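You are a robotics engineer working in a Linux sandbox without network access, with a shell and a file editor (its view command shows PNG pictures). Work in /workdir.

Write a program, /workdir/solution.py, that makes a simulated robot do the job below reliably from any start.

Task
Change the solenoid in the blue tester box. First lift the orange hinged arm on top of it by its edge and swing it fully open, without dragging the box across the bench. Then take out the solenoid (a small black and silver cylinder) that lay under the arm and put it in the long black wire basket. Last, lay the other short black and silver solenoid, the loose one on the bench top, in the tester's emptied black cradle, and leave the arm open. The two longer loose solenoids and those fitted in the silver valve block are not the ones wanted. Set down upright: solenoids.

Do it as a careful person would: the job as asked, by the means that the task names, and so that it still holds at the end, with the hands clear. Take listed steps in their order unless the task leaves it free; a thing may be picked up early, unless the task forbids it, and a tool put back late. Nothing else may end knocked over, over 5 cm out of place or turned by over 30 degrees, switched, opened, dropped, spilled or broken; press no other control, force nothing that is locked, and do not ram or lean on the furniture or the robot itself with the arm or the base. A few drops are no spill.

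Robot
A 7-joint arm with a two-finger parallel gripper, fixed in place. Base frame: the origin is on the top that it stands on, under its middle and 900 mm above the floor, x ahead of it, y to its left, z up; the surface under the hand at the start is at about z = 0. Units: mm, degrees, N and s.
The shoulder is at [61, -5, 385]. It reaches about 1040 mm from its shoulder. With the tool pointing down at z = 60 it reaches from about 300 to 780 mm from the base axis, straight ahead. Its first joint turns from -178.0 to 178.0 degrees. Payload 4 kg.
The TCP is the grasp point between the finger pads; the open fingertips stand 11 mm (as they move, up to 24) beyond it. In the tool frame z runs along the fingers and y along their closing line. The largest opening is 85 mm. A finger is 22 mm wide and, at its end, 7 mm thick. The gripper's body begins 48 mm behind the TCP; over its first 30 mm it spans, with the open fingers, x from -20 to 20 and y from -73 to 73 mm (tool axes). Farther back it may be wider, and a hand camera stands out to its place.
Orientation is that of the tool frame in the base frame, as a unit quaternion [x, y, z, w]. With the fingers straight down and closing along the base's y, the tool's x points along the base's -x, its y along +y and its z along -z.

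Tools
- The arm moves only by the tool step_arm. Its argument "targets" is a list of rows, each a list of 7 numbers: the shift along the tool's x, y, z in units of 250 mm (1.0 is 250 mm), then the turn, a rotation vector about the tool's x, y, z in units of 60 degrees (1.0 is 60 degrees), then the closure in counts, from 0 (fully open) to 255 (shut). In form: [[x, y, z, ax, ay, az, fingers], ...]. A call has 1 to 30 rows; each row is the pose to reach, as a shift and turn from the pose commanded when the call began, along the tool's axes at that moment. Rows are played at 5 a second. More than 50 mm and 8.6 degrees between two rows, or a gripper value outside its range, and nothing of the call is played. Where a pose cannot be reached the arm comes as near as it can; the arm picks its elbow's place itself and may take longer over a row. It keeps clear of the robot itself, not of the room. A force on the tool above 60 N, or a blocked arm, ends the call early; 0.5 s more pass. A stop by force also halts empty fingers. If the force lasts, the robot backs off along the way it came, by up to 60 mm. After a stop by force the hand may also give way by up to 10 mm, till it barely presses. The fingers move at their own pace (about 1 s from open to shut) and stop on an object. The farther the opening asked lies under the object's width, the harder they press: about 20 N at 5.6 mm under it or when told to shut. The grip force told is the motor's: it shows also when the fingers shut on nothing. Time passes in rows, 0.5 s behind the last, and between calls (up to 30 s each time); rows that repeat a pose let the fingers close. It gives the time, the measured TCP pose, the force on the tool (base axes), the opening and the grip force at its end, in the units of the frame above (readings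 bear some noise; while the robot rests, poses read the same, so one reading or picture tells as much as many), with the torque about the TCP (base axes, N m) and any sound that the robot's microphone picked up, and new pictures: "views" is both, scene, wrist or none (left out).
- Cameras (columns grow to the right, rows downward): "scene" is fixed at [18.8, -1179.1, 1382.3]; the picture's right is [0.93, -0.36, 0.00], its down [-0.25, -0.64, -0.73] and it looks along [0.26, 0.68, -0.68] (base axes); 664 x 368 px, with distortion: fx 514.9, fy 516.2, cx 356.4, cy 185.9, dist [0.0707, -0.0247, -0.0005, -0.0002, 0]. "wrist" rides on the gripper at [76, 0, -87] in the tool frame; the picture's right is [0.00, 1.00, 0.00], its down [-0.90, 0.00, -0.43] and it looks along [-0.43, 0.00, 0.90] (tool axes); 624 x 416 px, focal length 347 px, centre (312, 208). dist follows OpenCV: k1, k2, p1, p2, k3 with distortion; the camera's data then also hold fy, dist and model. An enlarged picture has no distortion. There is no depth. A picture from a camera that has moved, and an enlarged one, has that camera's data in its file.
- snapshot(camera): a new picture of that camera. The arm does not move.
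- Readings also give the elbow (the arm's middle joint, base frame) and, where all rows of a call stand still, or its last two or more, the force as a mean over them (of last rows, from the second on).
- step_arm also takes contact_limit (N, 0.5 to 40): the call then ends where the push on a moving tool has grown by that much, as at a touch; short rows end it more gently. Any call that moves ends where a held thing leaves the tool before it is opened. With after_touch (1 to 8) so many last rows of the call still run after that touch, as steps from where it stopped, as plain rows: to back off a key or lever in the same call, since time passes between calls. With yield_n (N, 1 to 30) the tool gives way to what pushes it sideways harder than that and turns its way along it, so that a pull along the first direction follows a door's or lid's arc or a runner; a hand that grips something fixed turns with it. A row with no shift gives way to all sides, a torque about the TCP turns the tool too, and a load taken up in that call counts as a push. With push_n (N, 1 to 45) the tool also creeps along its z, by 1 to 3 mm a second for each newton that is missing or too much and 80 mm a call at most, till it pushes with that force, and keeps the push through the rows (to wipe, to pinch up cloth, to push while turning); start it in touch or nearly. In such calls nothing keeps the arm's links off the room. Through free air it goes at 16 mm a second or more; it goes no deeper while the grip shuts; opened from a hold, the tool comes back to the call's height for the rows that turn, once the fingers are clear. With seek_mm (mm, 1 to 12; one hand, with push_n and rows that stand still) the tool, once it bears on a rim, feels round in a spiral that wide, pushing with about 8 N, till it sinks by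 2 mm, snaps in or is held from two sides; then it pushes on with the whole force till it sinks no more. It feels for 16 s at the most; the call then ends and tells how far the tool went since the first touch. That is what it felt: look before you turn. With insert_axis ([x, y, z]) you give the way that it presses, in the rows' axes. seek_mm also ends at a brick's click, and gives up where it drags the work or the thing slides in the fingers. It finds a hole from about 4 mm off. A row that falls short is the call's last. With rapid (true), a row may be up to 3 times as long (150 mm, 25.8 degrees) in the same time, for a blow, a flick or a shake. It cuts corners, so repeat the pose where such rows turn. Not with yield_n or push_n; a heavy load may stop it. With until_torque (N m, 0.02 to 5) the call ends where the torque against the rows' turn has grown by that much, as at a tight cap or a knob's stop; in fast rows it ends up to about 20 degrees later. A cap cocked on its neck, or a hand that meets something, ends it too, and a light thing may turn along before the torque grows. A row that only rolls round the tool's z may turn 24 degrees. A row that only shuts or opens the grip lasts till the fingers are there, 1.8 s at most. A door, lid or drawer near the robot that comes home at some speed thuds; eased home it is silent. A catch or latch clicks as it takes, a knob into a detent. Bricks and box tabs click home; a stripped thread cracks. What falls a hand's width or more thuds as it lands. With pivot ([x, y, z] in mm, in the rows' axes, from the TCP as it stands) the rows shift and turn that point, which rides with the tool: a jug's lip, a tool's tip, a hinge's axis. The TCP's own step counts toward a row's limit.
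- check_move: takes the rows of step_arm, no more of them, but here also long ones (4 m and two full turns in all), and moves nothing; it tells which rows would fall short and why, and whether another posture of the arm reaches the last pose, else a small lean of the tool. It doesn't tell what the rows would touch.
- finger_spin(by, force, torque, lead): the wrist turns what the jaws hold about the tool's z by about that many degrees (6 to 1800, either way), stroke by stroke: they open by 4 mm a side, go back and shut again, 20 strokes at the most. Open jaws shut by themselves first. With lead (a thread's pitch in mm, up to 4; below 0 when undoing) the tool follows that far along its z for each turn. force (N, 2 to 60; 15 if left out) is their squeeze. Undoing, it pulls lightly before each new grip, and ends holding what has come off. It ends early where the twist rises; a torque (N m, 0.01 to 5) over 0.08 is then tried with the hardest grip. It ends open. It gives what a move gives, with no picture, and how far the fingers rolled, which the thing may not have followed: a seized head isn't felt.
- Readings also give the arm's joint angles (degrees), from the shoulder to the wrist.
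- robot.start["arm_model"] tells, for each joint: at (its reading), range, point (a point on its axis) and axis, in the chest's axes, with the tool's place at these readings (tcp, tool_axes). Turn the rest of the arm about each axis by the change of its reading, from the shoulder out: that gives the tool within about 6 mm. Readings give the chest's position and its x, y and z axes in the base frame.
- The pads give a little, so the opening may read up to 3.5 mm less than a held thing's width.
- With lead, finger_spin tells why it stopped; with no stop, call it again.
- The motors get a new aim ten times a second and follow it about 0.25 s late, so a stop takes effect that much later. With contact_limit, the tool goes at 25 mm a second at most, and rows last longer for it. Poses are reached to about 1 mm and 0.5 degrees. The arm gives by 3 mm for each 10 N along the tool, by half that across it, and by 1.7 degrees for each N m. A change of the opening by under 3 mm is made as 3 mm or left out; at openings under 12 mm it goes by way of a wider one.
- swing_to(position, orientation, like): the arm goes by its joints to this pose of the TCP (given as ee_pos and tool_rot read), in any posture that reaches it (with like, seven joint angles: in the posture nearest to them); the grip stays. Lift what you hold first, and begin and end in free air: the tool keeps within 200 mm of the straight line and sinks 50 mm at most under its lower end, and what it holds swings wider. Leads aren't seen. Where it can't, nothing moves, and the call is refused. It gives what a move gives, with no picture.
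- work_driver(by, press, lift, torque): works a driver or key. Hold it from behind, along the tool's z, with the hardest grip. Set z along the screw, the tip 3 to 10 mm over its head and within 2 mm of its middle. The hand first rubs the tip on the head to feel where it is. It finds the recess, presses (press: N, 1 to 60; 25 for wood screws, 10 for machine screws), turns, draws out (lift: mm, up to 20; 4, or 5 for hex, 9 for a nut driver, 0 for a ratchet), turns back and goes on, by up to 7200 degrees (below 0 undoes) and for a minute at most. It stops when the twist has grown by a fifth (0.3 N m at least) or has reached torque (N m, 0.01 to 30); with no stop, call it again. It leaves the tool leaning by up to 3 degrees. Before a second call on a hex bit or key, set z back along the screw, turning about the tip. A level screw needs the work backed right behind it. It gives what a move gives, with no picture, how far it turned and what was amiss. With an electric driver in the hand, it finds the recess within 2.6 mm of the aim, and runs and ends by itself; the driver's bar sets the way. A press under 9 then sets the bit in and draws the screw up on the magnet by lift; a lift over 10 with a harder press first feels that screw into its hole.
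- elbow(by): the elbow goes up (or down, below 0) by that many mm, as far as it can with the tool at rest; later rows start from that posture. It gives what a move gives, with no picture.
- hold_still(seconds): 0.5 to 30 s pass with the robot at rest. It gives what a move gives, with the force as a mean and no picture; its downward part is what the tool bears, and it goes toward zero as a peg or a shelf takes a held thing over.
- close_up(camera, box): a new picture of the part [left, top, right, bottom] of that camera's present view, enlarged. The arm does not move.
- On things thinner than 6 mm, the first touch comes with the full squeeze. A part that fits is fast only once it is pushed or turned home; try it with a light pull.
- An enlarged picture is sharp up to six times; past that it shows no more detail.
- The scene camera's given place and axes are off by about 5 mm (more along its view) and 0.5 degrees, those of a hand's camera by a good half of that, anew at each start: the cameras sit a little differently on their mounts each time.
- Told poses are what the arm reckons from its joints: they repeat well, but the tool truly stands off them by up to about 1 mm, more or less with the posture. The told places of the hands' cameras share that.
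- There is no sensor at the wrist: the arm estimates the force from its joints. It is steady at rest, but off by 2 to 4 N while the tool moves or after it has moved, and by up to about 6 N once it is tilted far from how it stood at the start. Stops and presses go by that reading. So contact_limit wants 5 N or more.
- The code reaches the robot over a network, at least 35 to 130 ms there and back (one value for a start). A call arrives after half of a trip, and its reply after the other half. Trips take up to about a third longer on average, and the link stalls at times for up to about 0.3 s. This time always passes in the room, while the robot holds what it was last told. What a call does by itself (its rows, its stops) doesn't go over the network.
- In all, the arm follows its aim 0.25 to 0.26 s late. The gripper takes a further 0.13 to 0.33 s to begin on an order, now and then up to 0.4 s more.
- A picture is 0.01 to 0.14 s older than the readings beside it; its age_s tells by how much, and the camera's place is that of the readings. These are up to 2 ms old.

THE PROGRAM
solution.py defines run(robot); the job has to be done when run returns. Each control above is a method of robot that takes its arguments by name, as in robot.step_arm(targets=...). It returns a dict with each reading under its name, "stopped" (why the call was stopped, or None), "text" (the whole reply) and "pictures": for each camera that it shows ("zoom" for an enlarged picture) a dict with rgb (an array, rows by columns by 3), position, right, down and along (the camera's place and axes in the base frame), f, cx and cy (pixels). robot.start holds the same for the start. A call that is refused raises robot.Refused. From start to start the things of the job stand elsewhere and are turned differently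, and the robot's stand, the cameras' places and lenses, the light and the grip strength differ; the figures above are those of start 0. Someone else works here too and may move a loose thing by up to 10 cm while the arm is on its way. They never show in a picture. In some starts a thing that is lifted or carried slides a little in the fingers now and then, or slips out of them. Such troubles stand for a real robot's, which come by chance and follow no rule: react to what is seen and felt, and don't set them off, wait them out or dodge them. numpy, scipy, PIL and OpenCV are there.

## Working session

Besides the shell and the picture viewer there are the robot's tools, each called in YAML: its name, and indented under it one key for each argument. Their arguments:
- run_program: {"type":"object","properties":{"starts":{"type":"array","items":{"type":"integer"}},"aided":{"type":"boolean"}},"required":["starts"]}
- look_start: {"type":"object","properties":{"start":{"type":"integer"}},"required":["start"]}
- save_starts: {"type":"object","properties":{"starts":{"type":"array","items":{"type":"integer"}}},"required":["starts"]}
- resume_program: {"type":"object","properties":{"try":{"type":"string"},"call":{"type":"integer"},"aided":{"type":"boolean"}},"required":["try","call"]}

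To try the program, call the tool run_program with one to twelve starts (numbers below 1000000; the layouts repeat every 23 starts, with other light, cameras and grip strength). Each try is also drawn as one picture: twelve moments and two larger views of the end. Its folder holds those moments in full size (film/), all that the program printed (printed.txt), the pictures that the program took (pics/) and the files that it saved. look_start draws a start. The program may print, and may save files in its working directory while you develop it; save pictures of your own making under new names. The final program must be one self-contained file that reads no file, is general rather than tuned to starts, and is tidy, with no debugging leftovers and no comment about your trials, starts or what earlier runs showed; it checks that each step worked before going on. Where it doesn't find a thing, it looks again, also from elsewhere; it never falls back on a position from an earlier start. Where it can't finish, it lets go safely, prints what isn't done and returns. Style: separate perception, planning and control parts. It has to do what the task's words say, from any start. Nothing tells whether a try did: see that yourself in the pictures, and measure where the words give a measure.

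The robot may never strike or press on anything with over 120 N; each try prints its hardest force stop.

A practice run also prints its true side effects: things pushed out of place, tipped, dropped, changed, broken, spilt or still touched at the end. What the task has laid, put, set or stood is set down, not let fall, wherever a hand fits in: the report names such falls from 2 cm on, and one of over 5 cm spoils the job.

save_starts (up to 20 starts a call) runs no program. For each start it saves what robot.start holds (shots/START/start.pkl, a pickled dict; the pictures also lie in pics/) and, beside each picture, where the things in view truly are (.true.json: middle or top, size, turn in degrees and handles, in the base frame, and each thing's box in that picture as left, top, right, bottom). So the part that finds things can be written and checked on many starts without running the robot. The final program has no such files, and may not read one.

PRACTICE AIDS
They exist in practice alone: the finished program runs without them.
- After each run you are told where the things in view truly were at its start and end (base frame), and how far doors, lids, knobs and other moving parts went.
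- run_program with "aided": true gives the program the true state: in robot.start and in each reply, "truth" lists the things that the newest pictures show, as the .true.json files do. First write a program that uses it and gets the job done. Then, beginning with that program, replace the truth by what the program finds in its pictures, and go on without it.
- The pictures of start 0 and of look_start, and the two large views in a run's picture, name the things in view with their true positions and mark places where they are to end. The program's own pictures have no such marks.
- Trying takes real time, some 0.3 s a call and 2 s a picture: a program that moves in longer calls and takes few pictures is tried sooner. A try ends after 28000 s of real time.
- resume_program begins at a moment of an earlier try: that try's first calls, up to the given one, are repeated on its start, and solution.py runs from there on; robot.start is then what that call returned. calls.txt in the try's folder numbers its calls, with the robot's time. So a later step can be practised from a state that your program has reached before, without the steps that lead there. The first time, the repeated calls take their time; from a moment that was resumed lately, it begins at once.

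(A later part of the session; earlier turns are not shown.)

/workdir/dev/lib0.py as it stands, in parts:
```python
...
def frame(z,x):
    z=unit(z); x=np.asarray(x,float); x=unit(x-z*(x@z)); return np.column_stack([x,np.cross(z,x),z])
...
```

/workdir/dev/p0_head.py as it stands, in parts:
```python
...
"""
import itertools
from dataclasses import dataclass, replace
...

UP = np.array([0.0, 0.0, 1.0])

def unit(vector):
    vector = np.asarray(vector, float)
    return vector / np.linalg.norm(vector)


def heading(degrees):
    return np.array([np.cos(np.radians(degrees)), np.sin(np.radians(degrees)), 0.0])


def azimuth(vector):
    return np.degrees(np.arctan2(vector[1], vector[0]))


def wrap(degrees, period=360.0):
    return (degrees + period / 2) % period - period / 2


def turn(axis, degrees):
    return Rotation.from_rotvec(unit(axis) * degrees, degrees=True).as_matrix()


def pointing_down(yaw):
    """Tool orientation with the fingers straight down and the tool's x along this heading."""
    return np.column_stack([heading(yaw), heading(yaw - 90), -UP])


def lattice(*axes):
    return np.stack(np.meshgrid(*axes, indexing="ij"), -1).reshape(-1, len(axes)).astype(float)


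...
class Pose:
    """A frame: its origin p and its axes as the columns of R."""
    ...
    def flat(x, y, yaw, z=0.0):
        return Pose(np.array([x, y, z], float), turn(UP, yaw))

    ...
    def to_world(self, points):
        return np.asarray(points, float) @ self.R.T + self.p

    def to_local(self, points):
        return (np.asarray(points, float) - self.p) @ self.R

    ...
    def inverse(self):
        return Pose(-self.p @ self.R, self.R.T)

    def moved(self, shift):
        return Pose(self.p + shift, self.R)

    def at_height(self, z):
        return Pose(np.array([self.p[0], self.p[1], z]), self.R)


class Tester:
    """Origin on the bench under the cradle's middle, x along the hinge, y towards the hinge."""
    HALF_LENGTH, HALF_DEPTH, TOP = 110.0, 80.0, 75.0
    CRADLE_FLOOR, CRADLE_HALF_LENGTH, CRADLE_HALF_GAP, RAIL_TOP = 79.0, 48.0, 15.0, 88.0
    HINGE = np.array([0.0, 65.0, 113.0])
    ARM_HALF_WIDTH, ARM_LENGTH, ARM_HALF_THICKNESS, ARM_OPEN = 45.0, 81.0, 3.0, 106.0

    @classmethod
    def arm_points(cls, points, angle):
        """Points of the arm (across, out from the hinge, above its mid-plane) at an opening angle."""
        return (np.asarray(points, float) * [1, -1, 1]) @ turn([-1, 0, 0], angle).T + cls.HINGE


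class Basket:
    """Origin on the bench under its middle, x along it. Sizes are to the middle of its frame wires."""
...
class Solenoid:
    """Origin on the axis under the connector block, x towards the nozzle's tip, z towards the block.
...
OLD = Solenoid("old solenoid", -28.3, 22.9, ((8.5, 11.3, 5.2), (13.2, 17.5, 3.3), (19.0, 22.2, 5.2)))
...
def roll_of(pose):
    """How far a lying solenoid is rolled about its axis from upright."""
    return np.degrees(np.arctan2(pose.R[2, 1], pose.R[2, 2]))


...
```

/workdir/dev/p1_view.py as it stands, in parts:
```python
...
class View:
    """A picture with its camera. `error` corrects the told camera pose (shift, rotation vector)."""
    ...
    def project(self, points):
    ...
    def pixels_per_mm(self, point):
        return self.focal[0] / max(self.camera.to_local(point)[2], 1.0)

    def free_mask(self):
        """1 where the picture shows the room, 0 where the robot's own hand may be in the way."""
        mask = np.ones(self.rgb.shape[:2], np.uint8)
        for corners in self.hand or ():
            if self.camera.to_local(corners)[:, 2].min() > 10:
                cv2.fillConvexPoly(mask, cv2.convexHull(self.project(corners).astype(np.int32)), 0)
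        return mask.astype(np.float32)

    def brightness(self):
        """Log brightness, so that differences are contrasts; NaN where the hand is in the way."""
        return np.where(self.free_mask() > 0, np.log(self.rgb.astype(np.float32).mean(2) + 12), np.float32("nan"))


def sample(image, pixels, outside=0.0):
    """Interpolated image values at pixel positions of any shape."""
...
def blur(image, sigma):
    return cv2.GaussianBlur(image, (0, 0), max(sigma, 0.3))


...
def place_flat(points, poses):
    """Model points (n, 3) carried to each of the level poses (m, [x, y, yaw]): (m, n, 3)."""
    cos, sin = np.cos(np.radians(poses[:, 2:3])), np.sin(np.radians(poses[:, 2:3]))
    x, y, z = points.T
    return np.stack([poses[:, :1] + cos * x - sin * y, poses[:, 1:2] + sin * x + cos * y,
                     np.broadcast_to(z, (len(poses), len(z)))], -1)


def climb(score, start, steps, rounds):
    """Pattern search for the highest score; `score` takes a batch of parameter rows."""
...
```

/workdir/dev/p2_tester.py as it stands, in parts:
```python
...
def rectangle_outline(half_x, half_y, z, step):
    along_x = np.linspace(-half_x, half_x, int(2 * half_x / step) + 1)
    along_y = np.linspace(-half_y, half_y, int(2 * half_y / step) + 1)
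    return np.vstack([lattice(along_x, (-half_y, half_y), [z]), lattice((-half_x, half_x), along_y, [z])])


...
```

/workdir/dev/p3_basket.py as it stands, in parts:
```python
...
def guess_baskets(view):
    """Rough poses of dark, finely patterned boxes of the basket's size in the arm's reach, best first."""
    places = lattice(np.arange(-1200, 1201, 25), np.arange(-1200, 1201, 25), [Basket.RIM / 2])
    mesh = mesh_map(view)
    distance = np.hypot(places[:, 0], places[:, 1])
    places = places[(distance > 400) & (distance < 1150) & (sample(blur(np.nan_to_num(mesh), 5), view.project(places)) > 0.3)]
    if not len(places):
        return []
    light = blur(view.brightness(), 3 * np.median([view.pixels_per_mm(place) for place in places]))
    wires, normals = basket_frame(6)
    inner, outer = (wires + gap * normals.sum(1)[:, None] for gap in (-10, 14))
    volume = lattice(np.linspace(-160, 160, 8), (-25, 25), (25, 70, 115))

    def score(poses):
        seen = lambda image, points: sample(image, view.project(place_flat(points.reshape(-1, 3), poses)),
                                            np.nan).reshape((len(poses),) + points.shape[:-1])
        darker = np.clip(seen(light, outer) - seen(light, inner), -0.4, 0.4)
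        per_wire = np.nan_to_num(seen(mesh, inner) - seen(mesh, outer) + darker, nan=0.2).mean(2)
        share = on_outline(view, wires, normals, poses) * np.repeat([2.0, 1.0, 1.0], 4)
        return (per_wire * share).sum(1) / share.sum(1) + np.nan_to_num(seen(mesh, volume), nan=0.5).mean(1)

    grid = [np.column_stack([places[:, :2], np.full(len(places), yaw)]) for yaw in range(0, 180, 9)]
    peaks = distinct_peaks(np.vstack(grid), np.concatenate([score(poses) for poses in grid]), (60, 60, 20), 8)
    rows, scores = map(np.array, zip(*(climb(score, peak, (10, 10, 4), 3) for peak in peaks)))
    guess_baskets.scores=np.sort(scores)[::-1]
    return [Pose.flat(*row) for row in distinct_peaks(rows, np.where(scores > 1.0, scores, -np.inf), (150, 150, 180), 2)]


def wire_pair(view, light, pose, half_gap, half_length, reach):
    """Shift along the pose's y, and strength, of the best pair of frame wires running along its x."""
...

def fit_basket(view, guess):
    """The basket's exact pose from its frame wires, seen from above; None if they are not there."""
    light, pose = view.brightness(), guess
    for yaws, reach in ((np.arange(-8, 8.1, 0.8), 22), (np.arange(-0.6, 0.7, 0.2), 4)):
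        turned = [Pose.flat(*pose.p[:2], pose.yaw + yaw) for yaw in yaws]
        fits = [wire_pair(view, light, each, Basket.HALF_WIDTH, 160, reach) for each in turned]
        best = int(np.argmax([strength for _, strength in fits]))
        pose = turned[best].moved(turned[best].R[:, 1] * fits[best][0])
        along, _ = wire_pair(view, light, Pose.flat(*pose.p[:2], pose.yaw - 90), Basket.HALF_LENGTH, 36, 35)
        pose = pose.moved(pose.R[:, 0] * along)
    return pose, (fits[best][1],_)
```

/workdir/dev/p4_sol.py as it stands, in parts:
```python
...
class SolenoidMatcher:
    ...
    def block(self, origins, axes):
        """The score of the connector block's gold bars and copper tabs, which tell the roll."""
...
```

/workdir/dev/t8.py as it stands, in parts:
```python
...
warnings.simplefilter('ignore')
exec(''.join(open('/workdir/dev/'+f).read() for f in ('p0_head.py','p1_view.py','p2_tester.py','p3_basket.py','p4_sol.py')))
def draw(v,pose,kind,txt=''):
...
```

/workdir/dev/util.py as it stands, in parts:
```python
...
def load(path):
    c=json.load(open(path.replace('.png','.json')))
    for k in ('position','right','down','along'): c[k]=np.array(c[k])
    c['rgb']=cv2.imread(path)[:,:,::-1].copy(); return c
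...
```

```bash
cd /workdir/dev; python3 - <<'E'
s=open('p0_head.py').read()
s=s.replace('''    return vector / np.linalg.norm(vector)
''','''    return vector / max(np.linalg.norm(vector), 1e-9)
''')
s=s.replace('''def lattice(''','''def angle_between(first, second):
    return np.degrees(Rotation.from_matrix(first.T @ second).magnitude())


def lattice(''')
s=s.replace('''    def at_height(self, z):
        return Pose(np.array([self.p[0], self.p[1], z]), self.R)
''','''    def at_height(self, z):
        return Pose(np.array([self.p[0], self.p[1], z]), self.R)

    def turned(self, axis, degrees):
        """Turned about one of its own axes."""
        return Pose(self.p, self.R @ turn(axis, degrees))
''')
s=s.replace("UP = np.array([0.0, 0.0, 1.0])","X, Y, UP = np.eye(3)")
s=s.replace('''    CRADLE_FLOOR, CRADLE_HALF_LENGTH, CRADLE_HALF_GAP, RAIL_TOP = 79.0, 48.0, 15.0, 88.0
''','''    BASE_HALF_LENGTH, BASE_HALF_DEPTH, CRADLE_FLOOR = 55.0, 35.0, 79.0
    RAIL_HALF_LENGTH, RAIL_HALF_GAP, RAIL_WIDTH, RAIL_TOP = 50.0, 15.0, 6.0, 87.0
''')
s=s.rstrip('\n')+'''


class Hand:
    """The gripper and its camera in the tool frame."""
    WIDEST = 85.0

    @staticmethod
    def fingertip(opening):
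        """How far beyond the TCP the fingers end; they swing on links, so this grows as they shut."""
        return np.sqrt(57.15 ** 2 - (opening / 2 - 5.5) ** 2) - 32.6

    @staticmethod
    def counts(opening):
        return int(np.clip(round((85.3 - opening) / 0.335), 0, 255))

    @classmethod
    def fingers(cls, opening):
        """Boxes round the moving parts: (n, [low corner, high corner], 3)."""
        gap, tip = opening / 2, cls.fingertip(opening)
        boxes = np.array([[(-11, gap, tip - 38), (11, gap + 7, tip)], [(-11, gap, tip - 45), (11, gap + 13, tip - 6)],
                          [(-14, gap, -35), (14, gap + 27, tip - 33)], [(-20, 0, -82), (20, 63 + 0.12 * opening, -35)]])
        return np.vstack([boxes, np.sort(boxes * [1, -1, 1], axis=1)])

    @classmethod
    def boxes(cls, opening):
        palm, plug = [(-15, -42, -102), (15, 42, -50)], [(-54, -14, -121), (-31, 14, -84)]
        camera = [[(66, -13, -115), (98, 13, -84)], [(38, -5, -127), (72, 5, -111)], [(55, -5, -127), (72, 5, -104)]]
        wrist = [[(34, -46, -163), (78, 46, -139)], [(-46, -46, -260), (46, 46, -190)]]
        barrel = [[(-x, -y, -190), (x, y, -102)] for x, y in ((38, 13), (34, 24), (26, 33), (15, 38))]
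        return np.vstack([cls.fingers(opening), [palm, plug, *camera, *wrist, *barrel]])


def corners(box):
    return lattice(*np.transpose(box))


'''
open('p0_head.py','w').write(s)

s=open('p3_basket.py').read()
s=s.replace("    guess_baskets.scores=np.sort(scores)[::-1]\n","")
a=s.index("def fit_basket")
s=s[:a]+'''def fit_basket(view, guess):
    """The basket's exact pose from its frame wires, seen from above; None if they are not there."""
    light, pose = view.brightness(), guess
    for yaws, reach in ((np.arange(-8, 8.1, 0.8), 22), (np.arange(-0.6, 0.7, 0.2), 4)):
        turned = [Pose.flat(*pose.p[:2], pose.yaw + yaw) for yaw in yaws]
        fits = [wire_pair(view, light, each, Basket.HALF_WIDTH, 160, reach) for each in turned]
        pose, (across, sides) = max(zip(turned, fits), key=lambda pair: pair[1][1])
        pose = pose.moved(pose.R[:, 1] * across)
        along, ends = wire_pair(view, light, pose.turned(UP, -90), Basket.HALF_LENGTH, 36, 35)
        pose = pose.moved(pose.R[:, 0] * along)
    DEBUG('basket fit', pose.p, pose.yaw, sides, ends)
    return pose if sides > 0.38 and ends > 0.15 else None


'''
open('p3_basket.py','w').write(s)

s=open('p2_tester.py').read()
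s=s.rstrip('\n')+'''


def refit_tester(view, tester):
    """The tester's pose from the outline of the cradle's black base on the blue top; None if that is not near."""
    red, _, blue = view.rgb.astype(np.float32).transpose(2, 0, 1)
    scale = view.pixels_per_mm(tester.to_world(UP * Tester.CRADLE_FLOOR))
    tint = np.where(view.free_mask() > 0, (blue - red) / np.percentile(blue - red, 90).clip(10), np.float32("nan"))
    half_x, half_y = Tester.BASE_HALF_LENGTH, Tester.BASE_HALF_DEPTH
    sides = [(lattice([sign * half_x], np.linspace(-30, 30, 16), [0]), sign * X) for sign in (-1, 1)]
    sides += [(lattice(np.linspace(-48, 48, 16), [sign * half_y], [0]), sign * Y) for sign in (-1, 1)]
    eye = tester.to_local(view.camera.p)
    edge = np.vstack([points + UP * (Tester.TOP if (eye - points[0]) @ outward > 0 else Tester.CRADLE_FLOOR)
                      for points, outward in sides])
    outward = np.repeat([outward for _, outward in sides], 16, 0)
    row = [*tester.p[:2], tester.yaw]
    for gap in (10, 4, 1):
        image = blur(tint, 0.5 * gap * scale)
        seen = lambda points, poses: sample(image, view.project(place_flat(points, poses)), np.nan)
        score = lambda poses: np.nan_to_num(seen(edge + gap * outward, poses) - seen(edge - gap * outward, poses)).mean(1)
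        row, value = climb(score, row, np.array([0.4, 0.4, 0.4]) * gap, 2)
    DEBUG('refit', tester.to_local(Pose.flat(*row).p), row[2] - tester.yaw, value)
    return Pose.flat(*row) if value > 0.35 else None


'''
open('p2_tester.py','w').write(s)
E
cat > p5_plan.py <<'E'
# ======================================================================================
# Planning
# ======================================================================================

TRAVEL_HEIGHT = 250.0


class Kinematics:
    """The arm in its elbow-up posture, with the upper arm untwisted."""
    LIMITS = np.array([172, 122, 170, 143, 170, 114, 171])
    STRETCH_MARGIN, LEAST_WRIST_BEND = 5.0, 15.0

    def __init__(self, start):
        model = start["arm_model"]
        chest = Pose(np.array(start["chest position"]), np.array(start["chest axes"]).T)
        joints = chest.to_world(model["point"] + [model["tcp"]])
        self.shoulder = np.append(joints[0, :2], joints[1, 2])
        self.upper, self.fore, self.hand = (np.linalg.norm(joints[k + 2] - joints[k]) for k in (1, 3, 5))
        self.stretch = self.upper + self.fore - self.STRETCH_MARGIN

    def bearing(self, point):
        return azimuth(point - self.shoulder)

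    def radius(self, point):
        return np.linalg.norm((point - self.shoulder)[:2])

    def polar(self, bearing, radius, z):
        return self.shoulder * [1, 1, 0] + heading(bearing) * radius + UP * z

    def joints(self, tool):
        """Joint angles for a tool pose; None if it is out of reach or close to a limit."""
        wrist = tool.p - self.hand * tool.R[:, 2] - self.shoulder
        distance = np.linalg.norm(wrist)
        if not abs(self.upper - self.fore) < distance <= self.stretch:
            return None
        elbow = np.arccos((distance ** 2 - self.upper ** 2 - self.fore ** 2) / (2 * self.upper * self.fore))
        lift = np.arccos(wrist[2] / distance) - np.arctan2(self.fore * np.sin(elbow), self.upper + self.fore * np.cos(elbow))
        rest = (turn(UP, azimuth(wrist)) @ turn(Y, np.degrees(lift + elbow))).T @ tool.R @ np.diag([-1, -1, 1])
        angles = np.array([azimuth(wrist), np.degrees(lift), 0, np.degrees(elbow), -azimuth(rest[:, 2]),
                           np.degrees(np.arccos(np.clip(rest[2, 2], -1, 1))), -azimuth([-rest[2, 0], rest[2, 1]])])
        return angles if (np.abs(angles) <= self.LIMITS).all() and angles[5] >= self.LEAST_WRIST_BEND else None

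    def reaches(self, *tools):
        return all(self.joints(tool) is not None for tool in tools)

    def spin(self, tool):
        """The tool's turn about its own z, from where its x points away from the shoulder."""
        return self.to_polar(tool)[5]

    def to_polar(self, tool):
        """A pose as [bearing, radius, z] of the wrist, the lean (2) and the spin; none of them wraps in use."""
        wrist = tool.p - self.hand * tool.R[:, 2]
        local = turn(UP, -self.bearing(wrist)) @ tool.R
        lean = unit(np.cross(-UP, local[:, 2])) * np.degrees(np.arccos(np.clip(-local[2, 2], -1, 1)))
        spin = azimuth(Rotation.from_rotvec(-lean, degrees=True).apply(local[:, 0]))
        return np.array([self.bearing(wrist), self.radius(wrist), wrist[2], lean[0], lean[1], spin])

    def from_polar(self, values):
        bearing, radius, z, lean_x, lean_y, spin = values
        R = turn(UP, bearing) @ Rotation.from_rotvec([lean_x, lean_y, 0], degrees=True).as_matrix() @ pointing_down(spin)
        return Pose(self.polar(bearing, radius, z) + self.hand * R[:, 2], R)

    def raised(self, tool, z):
        """The tool brought up to this height, drawn towards the shoulder as far as the arm's reach asks."""
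        tool = tool.at_height(max(z, tool.p[2]))
        wrist = tool.p - self.hand * tool.R[:, 2] - self.shoulder
        excess = np.linalg.norm(wrist[:2]) - np.sqrt(max((self.stretch - 1) ** 2 - wrist[2] ** 2, 0))
        return tool.moved(-max(excess, 0) * heading(azimuth(wrist)))

    def route(self, start, goal):
        """Poses from start to goal that go round the base at travel height and keep the wrist within its turn."""
        first, last = (self.to_polar(self.raised(tool, TRAVEL_HEIGHT)) for tool in (start, goal))
        return [self.from_polar(values) for values in np.linspace(first, last, 13)] + [goal]


def in_steps(start, waypoints, mm, degrees):
    """Evenly paced poses through the waypoints, at most `mm` and `degrees` apart, slower at both ends."""
    poses = [start, *waypoints]
    lengths = [max(np.linalg.norm(b.p - a.p) / mm, angle_between(a.R, b.R) / degrees, 1e-6) for a, b in zip(poses, poses[1:])]
    marks = np.concatenate([[0], np.cumsum(lengths)])
    count = int(np.ceil(marks[-1]))
    pace = np.ones(count) if count < 4 else np.concatenate([[0.5], np.ones(count - 1), [0.5]])
    steps = []
    for mark in np.cumsum(pace) / pace.sum() * marks[-1]:
        k = min(np.searchsorted(marks, mark), len(lengths))
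        a, b, share = poses[k - 1], poses[k], (mark - marks[k - 1]) / lengths[k - 1]
        swing = Rotation.from_rotvec(Rotation.from_matrix(a.R.T @ b.R).as_rotvec() * share).as_matrix()
        steps.append(Pose(a.p + (b.p - a.p) * share, a.R @ swing))
    return steps


def plan_opening(tester):
    """The fingers as a loose fork round the arm's free edge, beside its knob: (opening, way in, sweep)."""
    opening, beside_knob, bite, skew = 40.0, 30.0, 14.0, 22.0

    def fork(angle, depth=bite, gap=0.0):
        lean = turn(X, np.interp(angle, (40, Tester.ARM_OPEN), (30, -5))) @ pointing_down(0)
        edge = Tester.arm_points([beside_knob, Tester.ARM_LENGTH, -Tester.ARM_HALF_THICKNESS], angle)
        R = lean @ turn(Y, -skew)
        return tester * Pose(edge + lean[:, 2] * depth - R[:, 2] * Hand.fingertip(opening) - R[:, 1] * (opening / 2 - gap), R)

    return opening, [fork(0, -25, 4), fork(0, bite - 1, 4)], [fork(angle) for angle in np.linspace(0, Tester.ARM_OPEN - 3, 27)]


@dataclass(frozen=True)
class Grip:
    """A way to hold a solenoid with the fingers closing along its axis."""
    centre: float   # along the solenoid, midway between the pads
    width: float
    hold: float     # from the TCP out to the solenoid's axis

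    @staticmethod
    def by_ends(kind):
        return Grip(kind.middle[0], kind.length, Hand.fingertip(kind.length) - 5)

    @staticmethod
    def by_block(kind):
        """Less firm than by the ends, but the solenoid hangs out beyond the fingertips."""
        return Grip(0.0, kind.BLOCK_LENGTH, Hand.fingertip(kind.BLOCK_LENGTH) + kind.RADIUS + 1)

    @property
    def opening(self):
        return self.width + 14

    def held(self, side, lean):
        """The solenoid's pose in the tool frame: its nozzle along side * y, the hand leaning to its camera's side."""
        R = turn(Y, lean) @ np.column_stack([side * Y, side * X, -UP])
        return Pose(UP * self.hold - R[:, 0] * self.centre, R)


@dataclass(frozen=True)
class Grasp:
    grip: Grip
    tool: Pose
    held: Pose


def lift_over_rim(positions, orientations, boxes, margin):
    """How far each tool pose (in the basket's frame) has to rise for these boxes to pass down clear of the walls."""
    rings = [rectangle_outline(Basket.HALF_LENGTH + out, Basket.HALF_WIDTH + out, Basket.RIM, 6)
             for out in (-1 - margin, Basket.WIRE + margin)]
    hooks = lattice((-162, 162), (-40, -33, 33, 40), [Basket.RIM])
    rim = np.vstack(rings + [hooks])
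    rim = rim[np.abs(rim[:, 0] - positions[:, 0].mean()) < 140 + np.ptp(positions[:, 0]) / 2]
    starts = ((rim - positions[:, None]) @ orientations).astype(np.float32)
    upward = np.where(np.abs(orientations[:, None, 2]) < 1e-4, 1e-4, orientations[:, None, 2]).astype(np.float32)
    lift = np.full(len(positions), -np.inf)
    for low, high in np.asarray(boxes, np.float32):
        one, other = (low - starts) / upward, (high - starts) / upward
        near, far = np.minimum(one, other), np.maximum(one, other)
        enter = np.maximum(np.maximum(near[..., 0], near[..., 1]), near[..., 2])
        leave = np.minimum(np.minimum(far[..., 0], far[..., 1]), far[..., 2])
        lift = np.maximum(lift, np.where(enter < leave, -enter, -np.inf).max(1))
    return lift


@dataclass(frozen=True)
class SetDown:
    """A way into the basket: waypoints from above the rim down, and the gap left under the solenoid."""
    path: list
    gap: float
    pitch: float
    lean: float


class Workplace:
    """What is known of the tester and the basket, and the poses planned from that."""
    ABOVE_GRASP = 50.0

    def __init__(self, arm, tester):
        self.arm, self.tester, self.basket = arm, tester, None

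    # ---- where things lie ----

    def in_basket(self, point):
        return self.basket is not None and bool(
            (np.abs(self.basket.to_local(point)[:2]) < (Basket.HALF_LENGTH, Basket.HALF_WIDTH)).all())

    def over_tester(self, point, margin=0.0):
        return bool((np.abs(self.tester.to_local(point)[:2]) < np.add((Tester.HALF_LENGTH, Tester.HALF_DEPTH), margin)).all())

    def resting(self, point):
        """The point at the height of the axis of a solenoid that lies there."""
        on_base = (np.abs(self.tester.to_local(point)[:2]) < (Tester.BASE_HALF_LENGTH, Tester.BASE_HALF_DEPTH)).all()
        floor = (Tester.CRADLE_FLOOR if on_base else Tester.TOP if self.over_tester(point)
                 else Basket.FLOOR if self.in_basket(point) else 0.0)
        return np.append(point[:2], floor + Solenoid.RADIUS)

    def in_cradle(self, kind, pose):
        x, y, z = self.tester.to_local(pose.to_world(kind.middle))
        return (abs(x) < Tester.RAIL_HALF_LENGTH - kind.length / 2 + 2 and abs(y) < 6
                and abs(z - Tester.CRADLE_FLOOR - kind.RADIUS) < 4 and abs(wrap(pose.yaw - self.tester.yaw, 180)) < 12)

    # ---- poses to look from ----

    def view_of_basket(self, basket, mount):
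        """A reachable pose with the camera as nearly over the basket's middle as may be, and all of it in view."""
        for along, across, z in sorted(lattice(range(0, -301, -20), range(0, -121, -20), (410, 440)),
                                       key=lambda place: np.hypot(place[0], 3 * place[1]) + place[2]):
            for swivel in (0, 25, 50):
                eye = basket.to_world([along, across, z])
                ahead = unit(basket.to_world([0, 0, Basket.RIM]) - eye)
                right = turn(UP, -swivel) @ basket.R[:, 0]
                right = unit(right - ahead * (right @ ahead))
                camera = Pose(eye, np.column_stack([right, np.cross(ahead, right), ahead])).turned(X, -9)
                if self.arm.reaches(camera * mount.inverse()):
                    return camera * mount.inverse()
        return None

    def view_of(self, point, mount):
        """A pose at travel height or above that has this place in good view."""
        if self.in_basket(point):
            return self.view_of_basket(self.basket, mount)
        bearing, radius = self.arm.bearing(point), self.arm.radius(point)
        tool = Pose(self.arm.polar(bearing, max(radius - 30, 275), TRAVEL_HEIGHT), pointing_down(bearing))
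        return self.arm.raised(tool.turned(Y, np.clip((radius - 650) / 8, 0, 30)), TRAVEL_HEIGHT)

    # ---- room for the hand ----

    def hand_is_clear(self, tool, opening):
        points = tool.to_world(hand_points(round(opening)))
        if points[:, 2].min() < (Basket.FLOOR if self.in_basket(tool.p) else 0) + 1:
            return False
        x, y, z = self.tester.to_local(points).T
        x = np.abs(x)
        behind_arm = (y - Tester.HINGE[1]) - (z - Tester.HINGE[2]) * np.tan(np.radians(Tester.ARM_OPEN - 90))
        hits = ((x < Tester.HALF_LENGTH + 3) & (np.abs(y) < Tester.HALF_DEPTH + 6) & (z < Tester.TOP + 1)
                | (x < Tester.BASE_HALF_LENGTH + 1) & (np.abs(y) < Tester.BASE_HALF_DEPTH + 1) & (z < Tester.CRADLE_FLOOR + 1)
                | (x < Tester.RAIL_HALF_LENGTH + 1) & (z < Tester.RAIL_TOP + 0.5)
                & (np.abs(np.abs(y) - Tester.RAIL_HALF_GAP - Tester.RAIL_WIDTH / 2) < Tester.RAIL_WIDTH / 2)
                | (x < 57) & (behind_arm > -12) & (behind_arm < 30) & (z < Tester.HINGE[2] + Tester.ARM_LENGTH + 4))
        if hits.any():
            return False
        if self.basket is None or np.linalg.norm((tool.p - self.basket.p)[:2]) > 330:
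            return True
        local = self.basket.inverse() * tool
        return lift_over_rim(local.p[None], local.R[None], Hand.boxes(opening), 1.0)[0] <= 0

    def admits(self, tool, grip):
        return (self.arm.reaches(tool, tool.moved(UP * self.ABOVE_GRASP))
                and all(self.hand_is_clear(tool, opening) for opening in (grip.opening, grip.width)))

    # ---- into the cradle ----

    def cradle_poses(self, grip, held):
        """Tool poses that lay a solenoid held like this in the cradle: (cost, tool), cheapest first."""
        options = []
        middle = self.tester.to_world(UP * (Tester.CRADLE_FLOOR + Solenoid.RADIUS + 0.5))
        for end, roll in itertools.product((0, 180), range(-130, 131, 5)):
            R = turn(UP, self.tester.yaw + end) @ turn(X, roll)
            tool = Pose(middle - R[:, 0] * grip.centre, R) * held.inverse()
            lean = np.degrees(np.arccos(np.clip(-tool.R[2, 2], -1, 1)))
            if lean <= 36:
                options.append((4 * abs(roll) + 0.3 * lean + 12 * (end != 0), tool))
        return sorted(options, key=lambda option: option[0])

    def plan_laying(self, grip, held):
        return next((option for option in self.cradle_poses(grip, held) if self.admits(option[1], grip)), (np.inf, None))

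    def plan_grasp_for_cradle(self, kind, pose):
        """The grasp by the ends from which the solenoid can be laid in the cradle most nearly upright."""
        grip, roll = Grip.by_ends(kind), roll_of(pose)
        middle, options = pose.to_world(kind.middle), []
        for side, lean, pitch in itertools.product((1, -1), range(-35, 36, 5), (0, -5, 5, -10, 10)):
            held = grip.held(side, lean + side * roll)
            tool = pose * held.inverse()
            swing = turn(tool.R[:, 0], pitch)
            tool = Pose(middle + swing @ (tool.p - middle), swing @ tool.R)
            cost = 0.3 * abs(lean) + 3 * abs(pitch) + 0.2 * max(abs(self.arm.spin(tool)) - 120, 0)
            options.append((cost, self.cradle_poses(grip, held)[0][0], Grasp(grip, tool, held)))
        best, best_cost = None, np.inf
        for cost, least_laying_cost, grasp in sorted(options, key=lambda option: option[0] + option[1]):
            if cost + least_laying_cost >= best_cost:
                break
            if self.admits(grasp.tool, grip):
                cost += self.plan_laying(grip, grasp.held)[0]
                if cost < best_cost:
                    best, best_cost = grasp, cost
        return best

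    # ---- into the basket ----

    def plan_set_down(self, kind, grip, held, any_roll=False):
        """The hand is about as wide as the basket and the arm near full stretch: search place, turn and lean
        for the least fall. With any_roll the grasp is still to be chosen, and will make up for the lean."""
        entry_shift, entry_height, half_way = -20 * X, Basket.RIM + 35, 80.0
        axis = held.to_world([[kind.back, 0, 0], [kind.FRONT, 0, 0]])
        body = np.array([axis.min(0) - [13, 0, 12], axis.max(0) + [13, 0, 12]])
        boxes = np.vstack([Hand.boxes(grip.opening), [body]])
        pads = np.vstack([corners(box) for width in (grip.width, grip.opening) for box in Hand.fingers(width)[[0, 1, 4, 5]]])
        shoulder = self.basket.to_local(self.arm.shoulder)

        def judge(rows):
            R = Rotation.from_euler("ZYX", rows[:, 2:], degrees=True).as_matrix() @ pointing_down(-90)
            p = np.column_stack([rows[:, :2], np.zeros(len(rows))]) - R[:, :, 2] * grip.hold
            rise, solenoid_up = R[:, 2], R[:, 2] @ held.R
            resting = Basket.FLOOR - (rise @ axis.T).min(1) + kind.RADIUS * np.sqrt(1 - solenoid_up[:, 0] ** 2)
            p[:, 2] = np.maximum.reduce([resting, Basket.FLOOR + 1 - (rise @ pads.T).min(1),
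                                         p[:, 2] + lift_over_rim(p, R, boxes, 3.0)])
            gap, pitch = p[:, 2] - resting, np.abs(rows[:, 3])
            roll = 0 if any_roll else np.abs(np.degrees(np.arctan2(solenoid_up[:, 1], solenoid_up[:, 2])))
            entry = p + entry_shift + UP * (entry_height - resting - gap + grip.hold)[:, None]
            stretch = np.max([np.linalg.norm(place - self.arm.hand * R[:, :, 2] - shoulder, axis=1)
                              for place in (p, p + UP * half_way, entry)], 0)
            spin = np.abs(wrap(self.basket.yaw - 90 + rows[:, 2] - self.arm.bearing(self.basket.to_world([-90, 0, 0]))))
            cost = (gap * (1 + pitch / 15) + 0.35 * pitch + 0.08 * np.abs(rows[:, 4]) + 0.05 * np.abs(rows[:, 2])
                    + 0.3 * roll + 2 * np.maximum(roll - 3, 0) + 5 * np.maximum(stretch - self.arm.stretch + 1, 0)
                    + np.maximum(spin - 164, 0) + 10 * np.maximum(np.abs(rows[:, 1]) - 28, 0))
            return cost, gap, p, R, entry

        random, best_row, best_cost = np.random.default_rng(0), None, np.inf
        for middle in ([-80, -10, 0, -3, 2], [-75, 10, 0, -12, 14]):
            spread = np.array([20, 10, 6, 8, 8])
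            for _ in range(12):
                rows = middle + spread * random.standard_normal((160, 5))
                costs = judge(rows)[0]
                elite = rows[np.argsort(costs)[:16]]
                middle, spread = elite.mean(0), 0.4 * spread + 0.75 * elite.std(0)
                if costs.min() < best_cost:
                    best_row, best_cost = elite[0], costs.min()
        _, gap, p, R, entry = (values[0] for values in judge(best_row[None]))
        path = [self.basket * Pose(place, R) for place in (entry, p + UP * half_way, p)]
        DEBUG('set-down', grip.width, best_row, gap, best_cost)
        return SetDown(path, gap, abs(best_row[3]), best_row[4]) if self.arm.reaches(*path) else None

    def plan_grasp_for_basket(self, kind, pose):
        """The grasp of an upright solenoid in the cradle: by its ends where that leaves next to no fall in the
        basket, else by its block. The camera faces away from the open arm."""
        side = 1 if (pose.R[:, 0] @ self.tester.R[:, 0]) < 0 else -1
        for grip, widest_gap in ((Grip.by_ends(kind), 10.0), (Grip.by_block(kind), 25.0)):
            plan = self.plan_set_down(kind, grip, grip.held(side, 0), any_roll=True)
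            if plan is not None and plan.gap * (1 + plan.pitch / 25) <= widest_gap:
                held = grip.held(side, plan.lean)
                return Grasp(grip, pose * held.inverse(), held)
        return None


@functools.lru_cache(maxsize=None)
def hand_points(opening):
    """Points that fill the hand, closely on the fingers."""
    boxes = Hand.boxes(opening)
    steps = np.where(boxes[:, 1, 2] > 0, 4.0, 14.0)
    return np.vstack([lattice(*[np.linspace(low, high, int((high - low) / step) + 2) for low, high in box.T])
                      for box, step in zip(boxes, steps)])


E
sed -i 's/^import itertools/import functools\nimport itertools/' p0_head.py
cat > t13.py <<'E'
import pickle,time,warnings,sys
DEBUG=lambda *a: None
exec(''.join(open('/workdir/dev/'+f).read() for f in ('p0_head.py','p1_view.py','p2_tester.py','p3_basket.py','p4_sol.py','p5_plan.py')))
import json
np.set_printoptions(suppress=True,linewidth=200,precision=1)
LAY={0:(802,-19,173),1:(868,-75,-57),2:(920,-75,-38),3:(952,-55,149),4:(916,-106,-30),5:(875,51,-42),6:(916,-198,-75),7:(890,-99,-25),8:(969,-99,-46),17:(969,-99,-46),9:(914,-107,147),10:(851,-83,130),11:(880,-60,-61),12:(833,-171,-59),13:(914,-174,-30),14:(875,-109,104),15:(875,-100,120),16:(898,-28,-46),18:(956,-143,-35),19:(871,-94,-83),20:(819,-160,122),21:(870,-45,137),22:(779,474,-171)}
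def setup(s):
    d=pickle.load(open(f'/workdir/shots/{s}/start.pkl','rb')); K=Kinematics(d)
    T={t['name']:t for t in json.load(open(f'/workdir/shots/{s}/pics/000_scene.true.json'))['things']}
    t=T['tester cradle']; W=Workplace(K,Pose.flat(*t['top'][:2],t['yaw'])); B=Pose.flat(*LAY[s%23])
    W.basket=B if B.R[:,1]@W.tester.R[:,1]>0 else B.turned(UP,180)
    tool=Pose(np.array(d['ee_pos']),Rotation.from_quat(d['tool_rot']).as_matrix()); mount=tool.inverse()*View(d['pictures']['wrist']).camera
    return K,W,T,mount
if __name__=='__main__':
    K,W,T,mount=setup(4)
    o,way,sweep=plan_opening(W.tester)
    ns={}; exec(open('lib0.py').read()+open('kin0.py').read(),ns)
    u,v=W.tester.R[:,0],W.tester.R[:,1]; hinge=W.tester.to_world([30,65,113]); Z=UP
    def pose(al,th,d=11,gap=0,g=40):
        al,th=np.radians([al,th]); z=np.sin(th)*v-np.cos(th)*Z; n=np.cos(th)*v+np.sin(th)*Z
        E=hinge-78*(np.cos(al)*v-np.sin(al)*Z)-3*(np.sin(al)*v+np.cos(al)*Z)
        R=ns['rot'](n,22*np.sign(np.cross(z,-u)@n))@ns['frame'](z,u)
        return E+z*d-R[:,2]*ns['ext'](g)+n*(g/2-gap),R
    for k,al in ((0,0),(26,103)):
        p,R=pose(al,np.interp(al,[0,40,106],[30,30,-5])); print(p-sweep[k].p,angle_between(R,sweep[k].R),K.joints(sweep[k]))
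    print(Hand.fingertip(51),ns['ext'](51))
    for lean in (0,20):
        for side in (1,-1):
            S=W.tester*Pose(np.array([11,0,91.]),np.eye(3)); t=S*Grip.by_ends(OLD).held(side,lean).inverse(); print(side,lean,np.linalg.det(t.R).round(),W.tester.R.T@t.R[:,0],W.tester.R.T@t.R[:,2],W.tester.to_local(t.p),W.admits(t,Grip.by_ends(OLD)))
E
python3 t13.py
```

```text
[1.1 1.1 2.6] 2.657670858355502e-15 [-16.4  56.3   0.   84.6 -44.8  56.3   8.7]
[-0.4 -0.4  0.1] 5.759492021252685e-15 [  2.5  72.    0.   23.6 -14.1 101.7 -48.9]
20.936179355646964 20.936179355646964
1 0 1.0 [0. 1. 0.] [ 0.  0. -1.] [  8.3  -0.  106.9] False
-1 0 1.0 [-0. -1.  0.] [ 0.  0. -1.] [  8.3  -0.  106.9] True
1 20 1.0 [-0.   0.9 -0.3] [-0.  -0.3 -0.9] [  8.3   5.4 105.9] False
-1 20 1.0 [ 0.  -0.9 -0.3] [ 0.   0.3 -0.9] [  8.3  -5.4 105.9] True
```

```bash
cd /workdir/dev; sed -i 's/40.0, 30.0, 14.0, 22.0/40.0, 30.0, 12.0, 22.0/; s/fork(0, -25, 4), fork(0, bite - 1, 4)/fork(0, -25, 3), fork(0, bite - 1, 3)/' p5_plan.py; cat > t14.py <<'E'
from t13 import *
import t13
msgs=[]; t13.DEBUG=lambda *a: msgs.append(a)
for s in range(23):
    K,W,T,mount=setup(s); msgs.clear(); t0=time.time()
    S=W.tester*Pose(np.array([11,0,91.]),np.eye(3)); g=W.plan_grasp_for_basket(OLD,S); t1=time.time()
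    v=W.view_of_basket(W.basket,mount)
    L=T['lock-up solenoid']; N=Pose.flat(*L['centre'][:2],L['yaw'],12); h=W.plan_grasp_for_cradle(NEW,N); c,lay=W.plan_laying(h.grip,h.held)
    print(s,[(int(m[1]),m[2].round().astype(int).tolist(),round(float(m[3]),1)) for m in msgs],g and W.admits(g.tool,g.grip),round(t1-t0,1),'view',W.basket.to_local((v*mount).p),'new',K.to_polar(h.tool)[3:].round(),round(c),K.to_polar(lay)[3:].round(),round(time.time()-t1,1),K.reaches(*sum(plan_opening(W.tester)[1:],[])))
E
python3 t14.py
```

```text
0 [(51, [-28, -26, 0, 0, -7], 0.7)] True 0.6 view [  0.   0. 410.] new [  -4.    9. -157.] 3 [  -3.   10. -165.] 0.6 True
1 [(51, [-87, -13, 0, 0, 5], 7.0)] True 0.4 view [  0.   0. 410.] new [  0.  -0. -78.] 0 [   0.   -0. -142.] 0.5 True
2 [(51, [-77, -12, -4, -15, 1], 5.5)] True 0.5 view [-40.   0. 410.] new [-5.  9. 29.] 3 [   7.   -7. -137.] 0.5 True
3 [(51, [-81, 25, -1, -14, 16], 14.1), (10, [-84, 10, 0, -13, 11], 0.0)] True 1.0 view [-40.  -0. 410.] new [  5.   9. -30.] 3 [   6.   -8. -142.] 0.5 True
4 [(51, [-79, -11, 1, -14, -1], 3.4)] True 0.6 view [-40.  -0. 410.] new [  -8.    6. -129.] 3 [  -6.    8. -145.] 0.6 True
5 [(51, [-72, -16, -1, -11, -2], 2.0)] True 0.5 view [  0.  -0. 410.] new [ 30.   2. -86.] 9 [  14.  -27. -153.] 0.6 True
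6 [(51, [-89, 22, 0, 0, 28], 28.5), (10, [-89, 24, -1, -2, 24], 4.7)] True 1.0 view [-60.   0. 410.] new [15.  1. 93.] 5 [ 12. -10.  50.] 0.5 True
7 [(51, [-82, -17, -2, -6, -3], 1.3)] True 0.5 view [-20.  -0. 410.] new [ -29.    9. -108.] 9 [ 22. -20.  49.] 0.5 True
8 [(51, [-81, 15, -6, -15, 20], 24.3), (10, [-67, 23, -2, -24, 14], 0.0)] True 1.0 view [-60.  -0. 410.] new [ 16.  12. -52.] 6 [  15.  -13. -132.] 0.5 True
9 [(51, [-73, -13, -4, -13, -1], 3.1)] True 0.5 view [-20.   0. 410.] new [   0.   -0. -104.] 0 [   0.   -0. -146.] 0.5 True
10 [(51, [-87, -20, -5, -3, -4], 1.4)] True 0.5 view [  0.   0. 410.] new [-2.  5. 18.] 1 [   3.   -4. -145.] 0.5 True
11 [(51, [-84, -7, -1, 0, 9], 10.3), (10, [-103, 8, 0, 0, 10], 0.0)] True 1.0 view [  0.   0. 410.] new [  0.  -0. -61.] 0 [   0.   -0. -142.] 0.6 True
12 [(51, [-87, -18, 0, -3, -4], 1.5)] True 0.5 view [  0.   0. 410.] new [-0. 20.  1.] 18 [  15.  -13. -132.] 0.5 True
13 [(51, [-71, -10, -2, -15, 1], 4.4)] True 0.5 view [-40.  -0. 410.] new [ 0. -0. 71.] 0 [   0.   -0. -137.] 0.6 True
14 [(51, [-83, -2, 1, 0, 12], 12.6), (10, [-83, 8, 1, 0, 14], 0.0)] True 1.0 view [  0.   0. 410.] new [ 0. -0. 46.] 0 [   0.   -0. -142.] 0.5 True
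15 [(51, [-89, -8, 2, -1, 7], 8.9)] True 0.5 view [  0.   0. 410.] new [  2.  10. -11.] 3 [   7.   -7. -137.] 0.5 True
16 [(51, [-98, 6, -4, 0, 10], 11.6), (10, [-101, 13, 0, 0, 12], 0.0)] False 0.9 view [-20.   0. 410.] new [  0.  -0. -44.] 0 [   0.   -0. -154.] 0.5 True
17 [(51, [-75, 10, -9, -16, 19], 23.1), (10, [-70, 18, -9, -20, 16], 0.0)] True 1.0 view [-60.  -0. 410.] new [  9.   4. 115.] 3 [ 7. -7. 43.] 0.5 True
18 [(51, [-74, 22, -3, -18, 15], 14.5), (10, [-77, 7, -1, -17, 10], 0.0)] True 1.0 view [-60.   0. 410.] new [   0.   -0. -153.] 0 [   0.   -0. -137.] 0.5 True
19 [(51, [-94, 21, 9, 0, 18], 20.0), (10, [-93, 21, 9, 0, 18], 0.0)] True 1.0 view [  0.   0. 410.] new [ 0. -0. -8.] 0 [   0.   -0. -146.] 0.5 True
20 [(51, [-88, -25, -1, 0, -7], 1.0)] True 0.5 view [  0.   0. 410.] new [   0.   -0. -137.] 0 [   0.   -0. -142.] 0.5 True
21 [(51, [-99, -16, -2, -3, -3], 1.9)] True 0.5 view [  0.   0. 410.] new [ 3. -9. 19.] 3 [ 7. -7. 47.] 0.5 True
22 [(51, [-78, -11, -5, -13, 1], 4.1)] True 0.5 view [-20.  -0. 410.] new [-14.  -5. 111.] 5 [  10.  -11. -140.] 0.5 False
```

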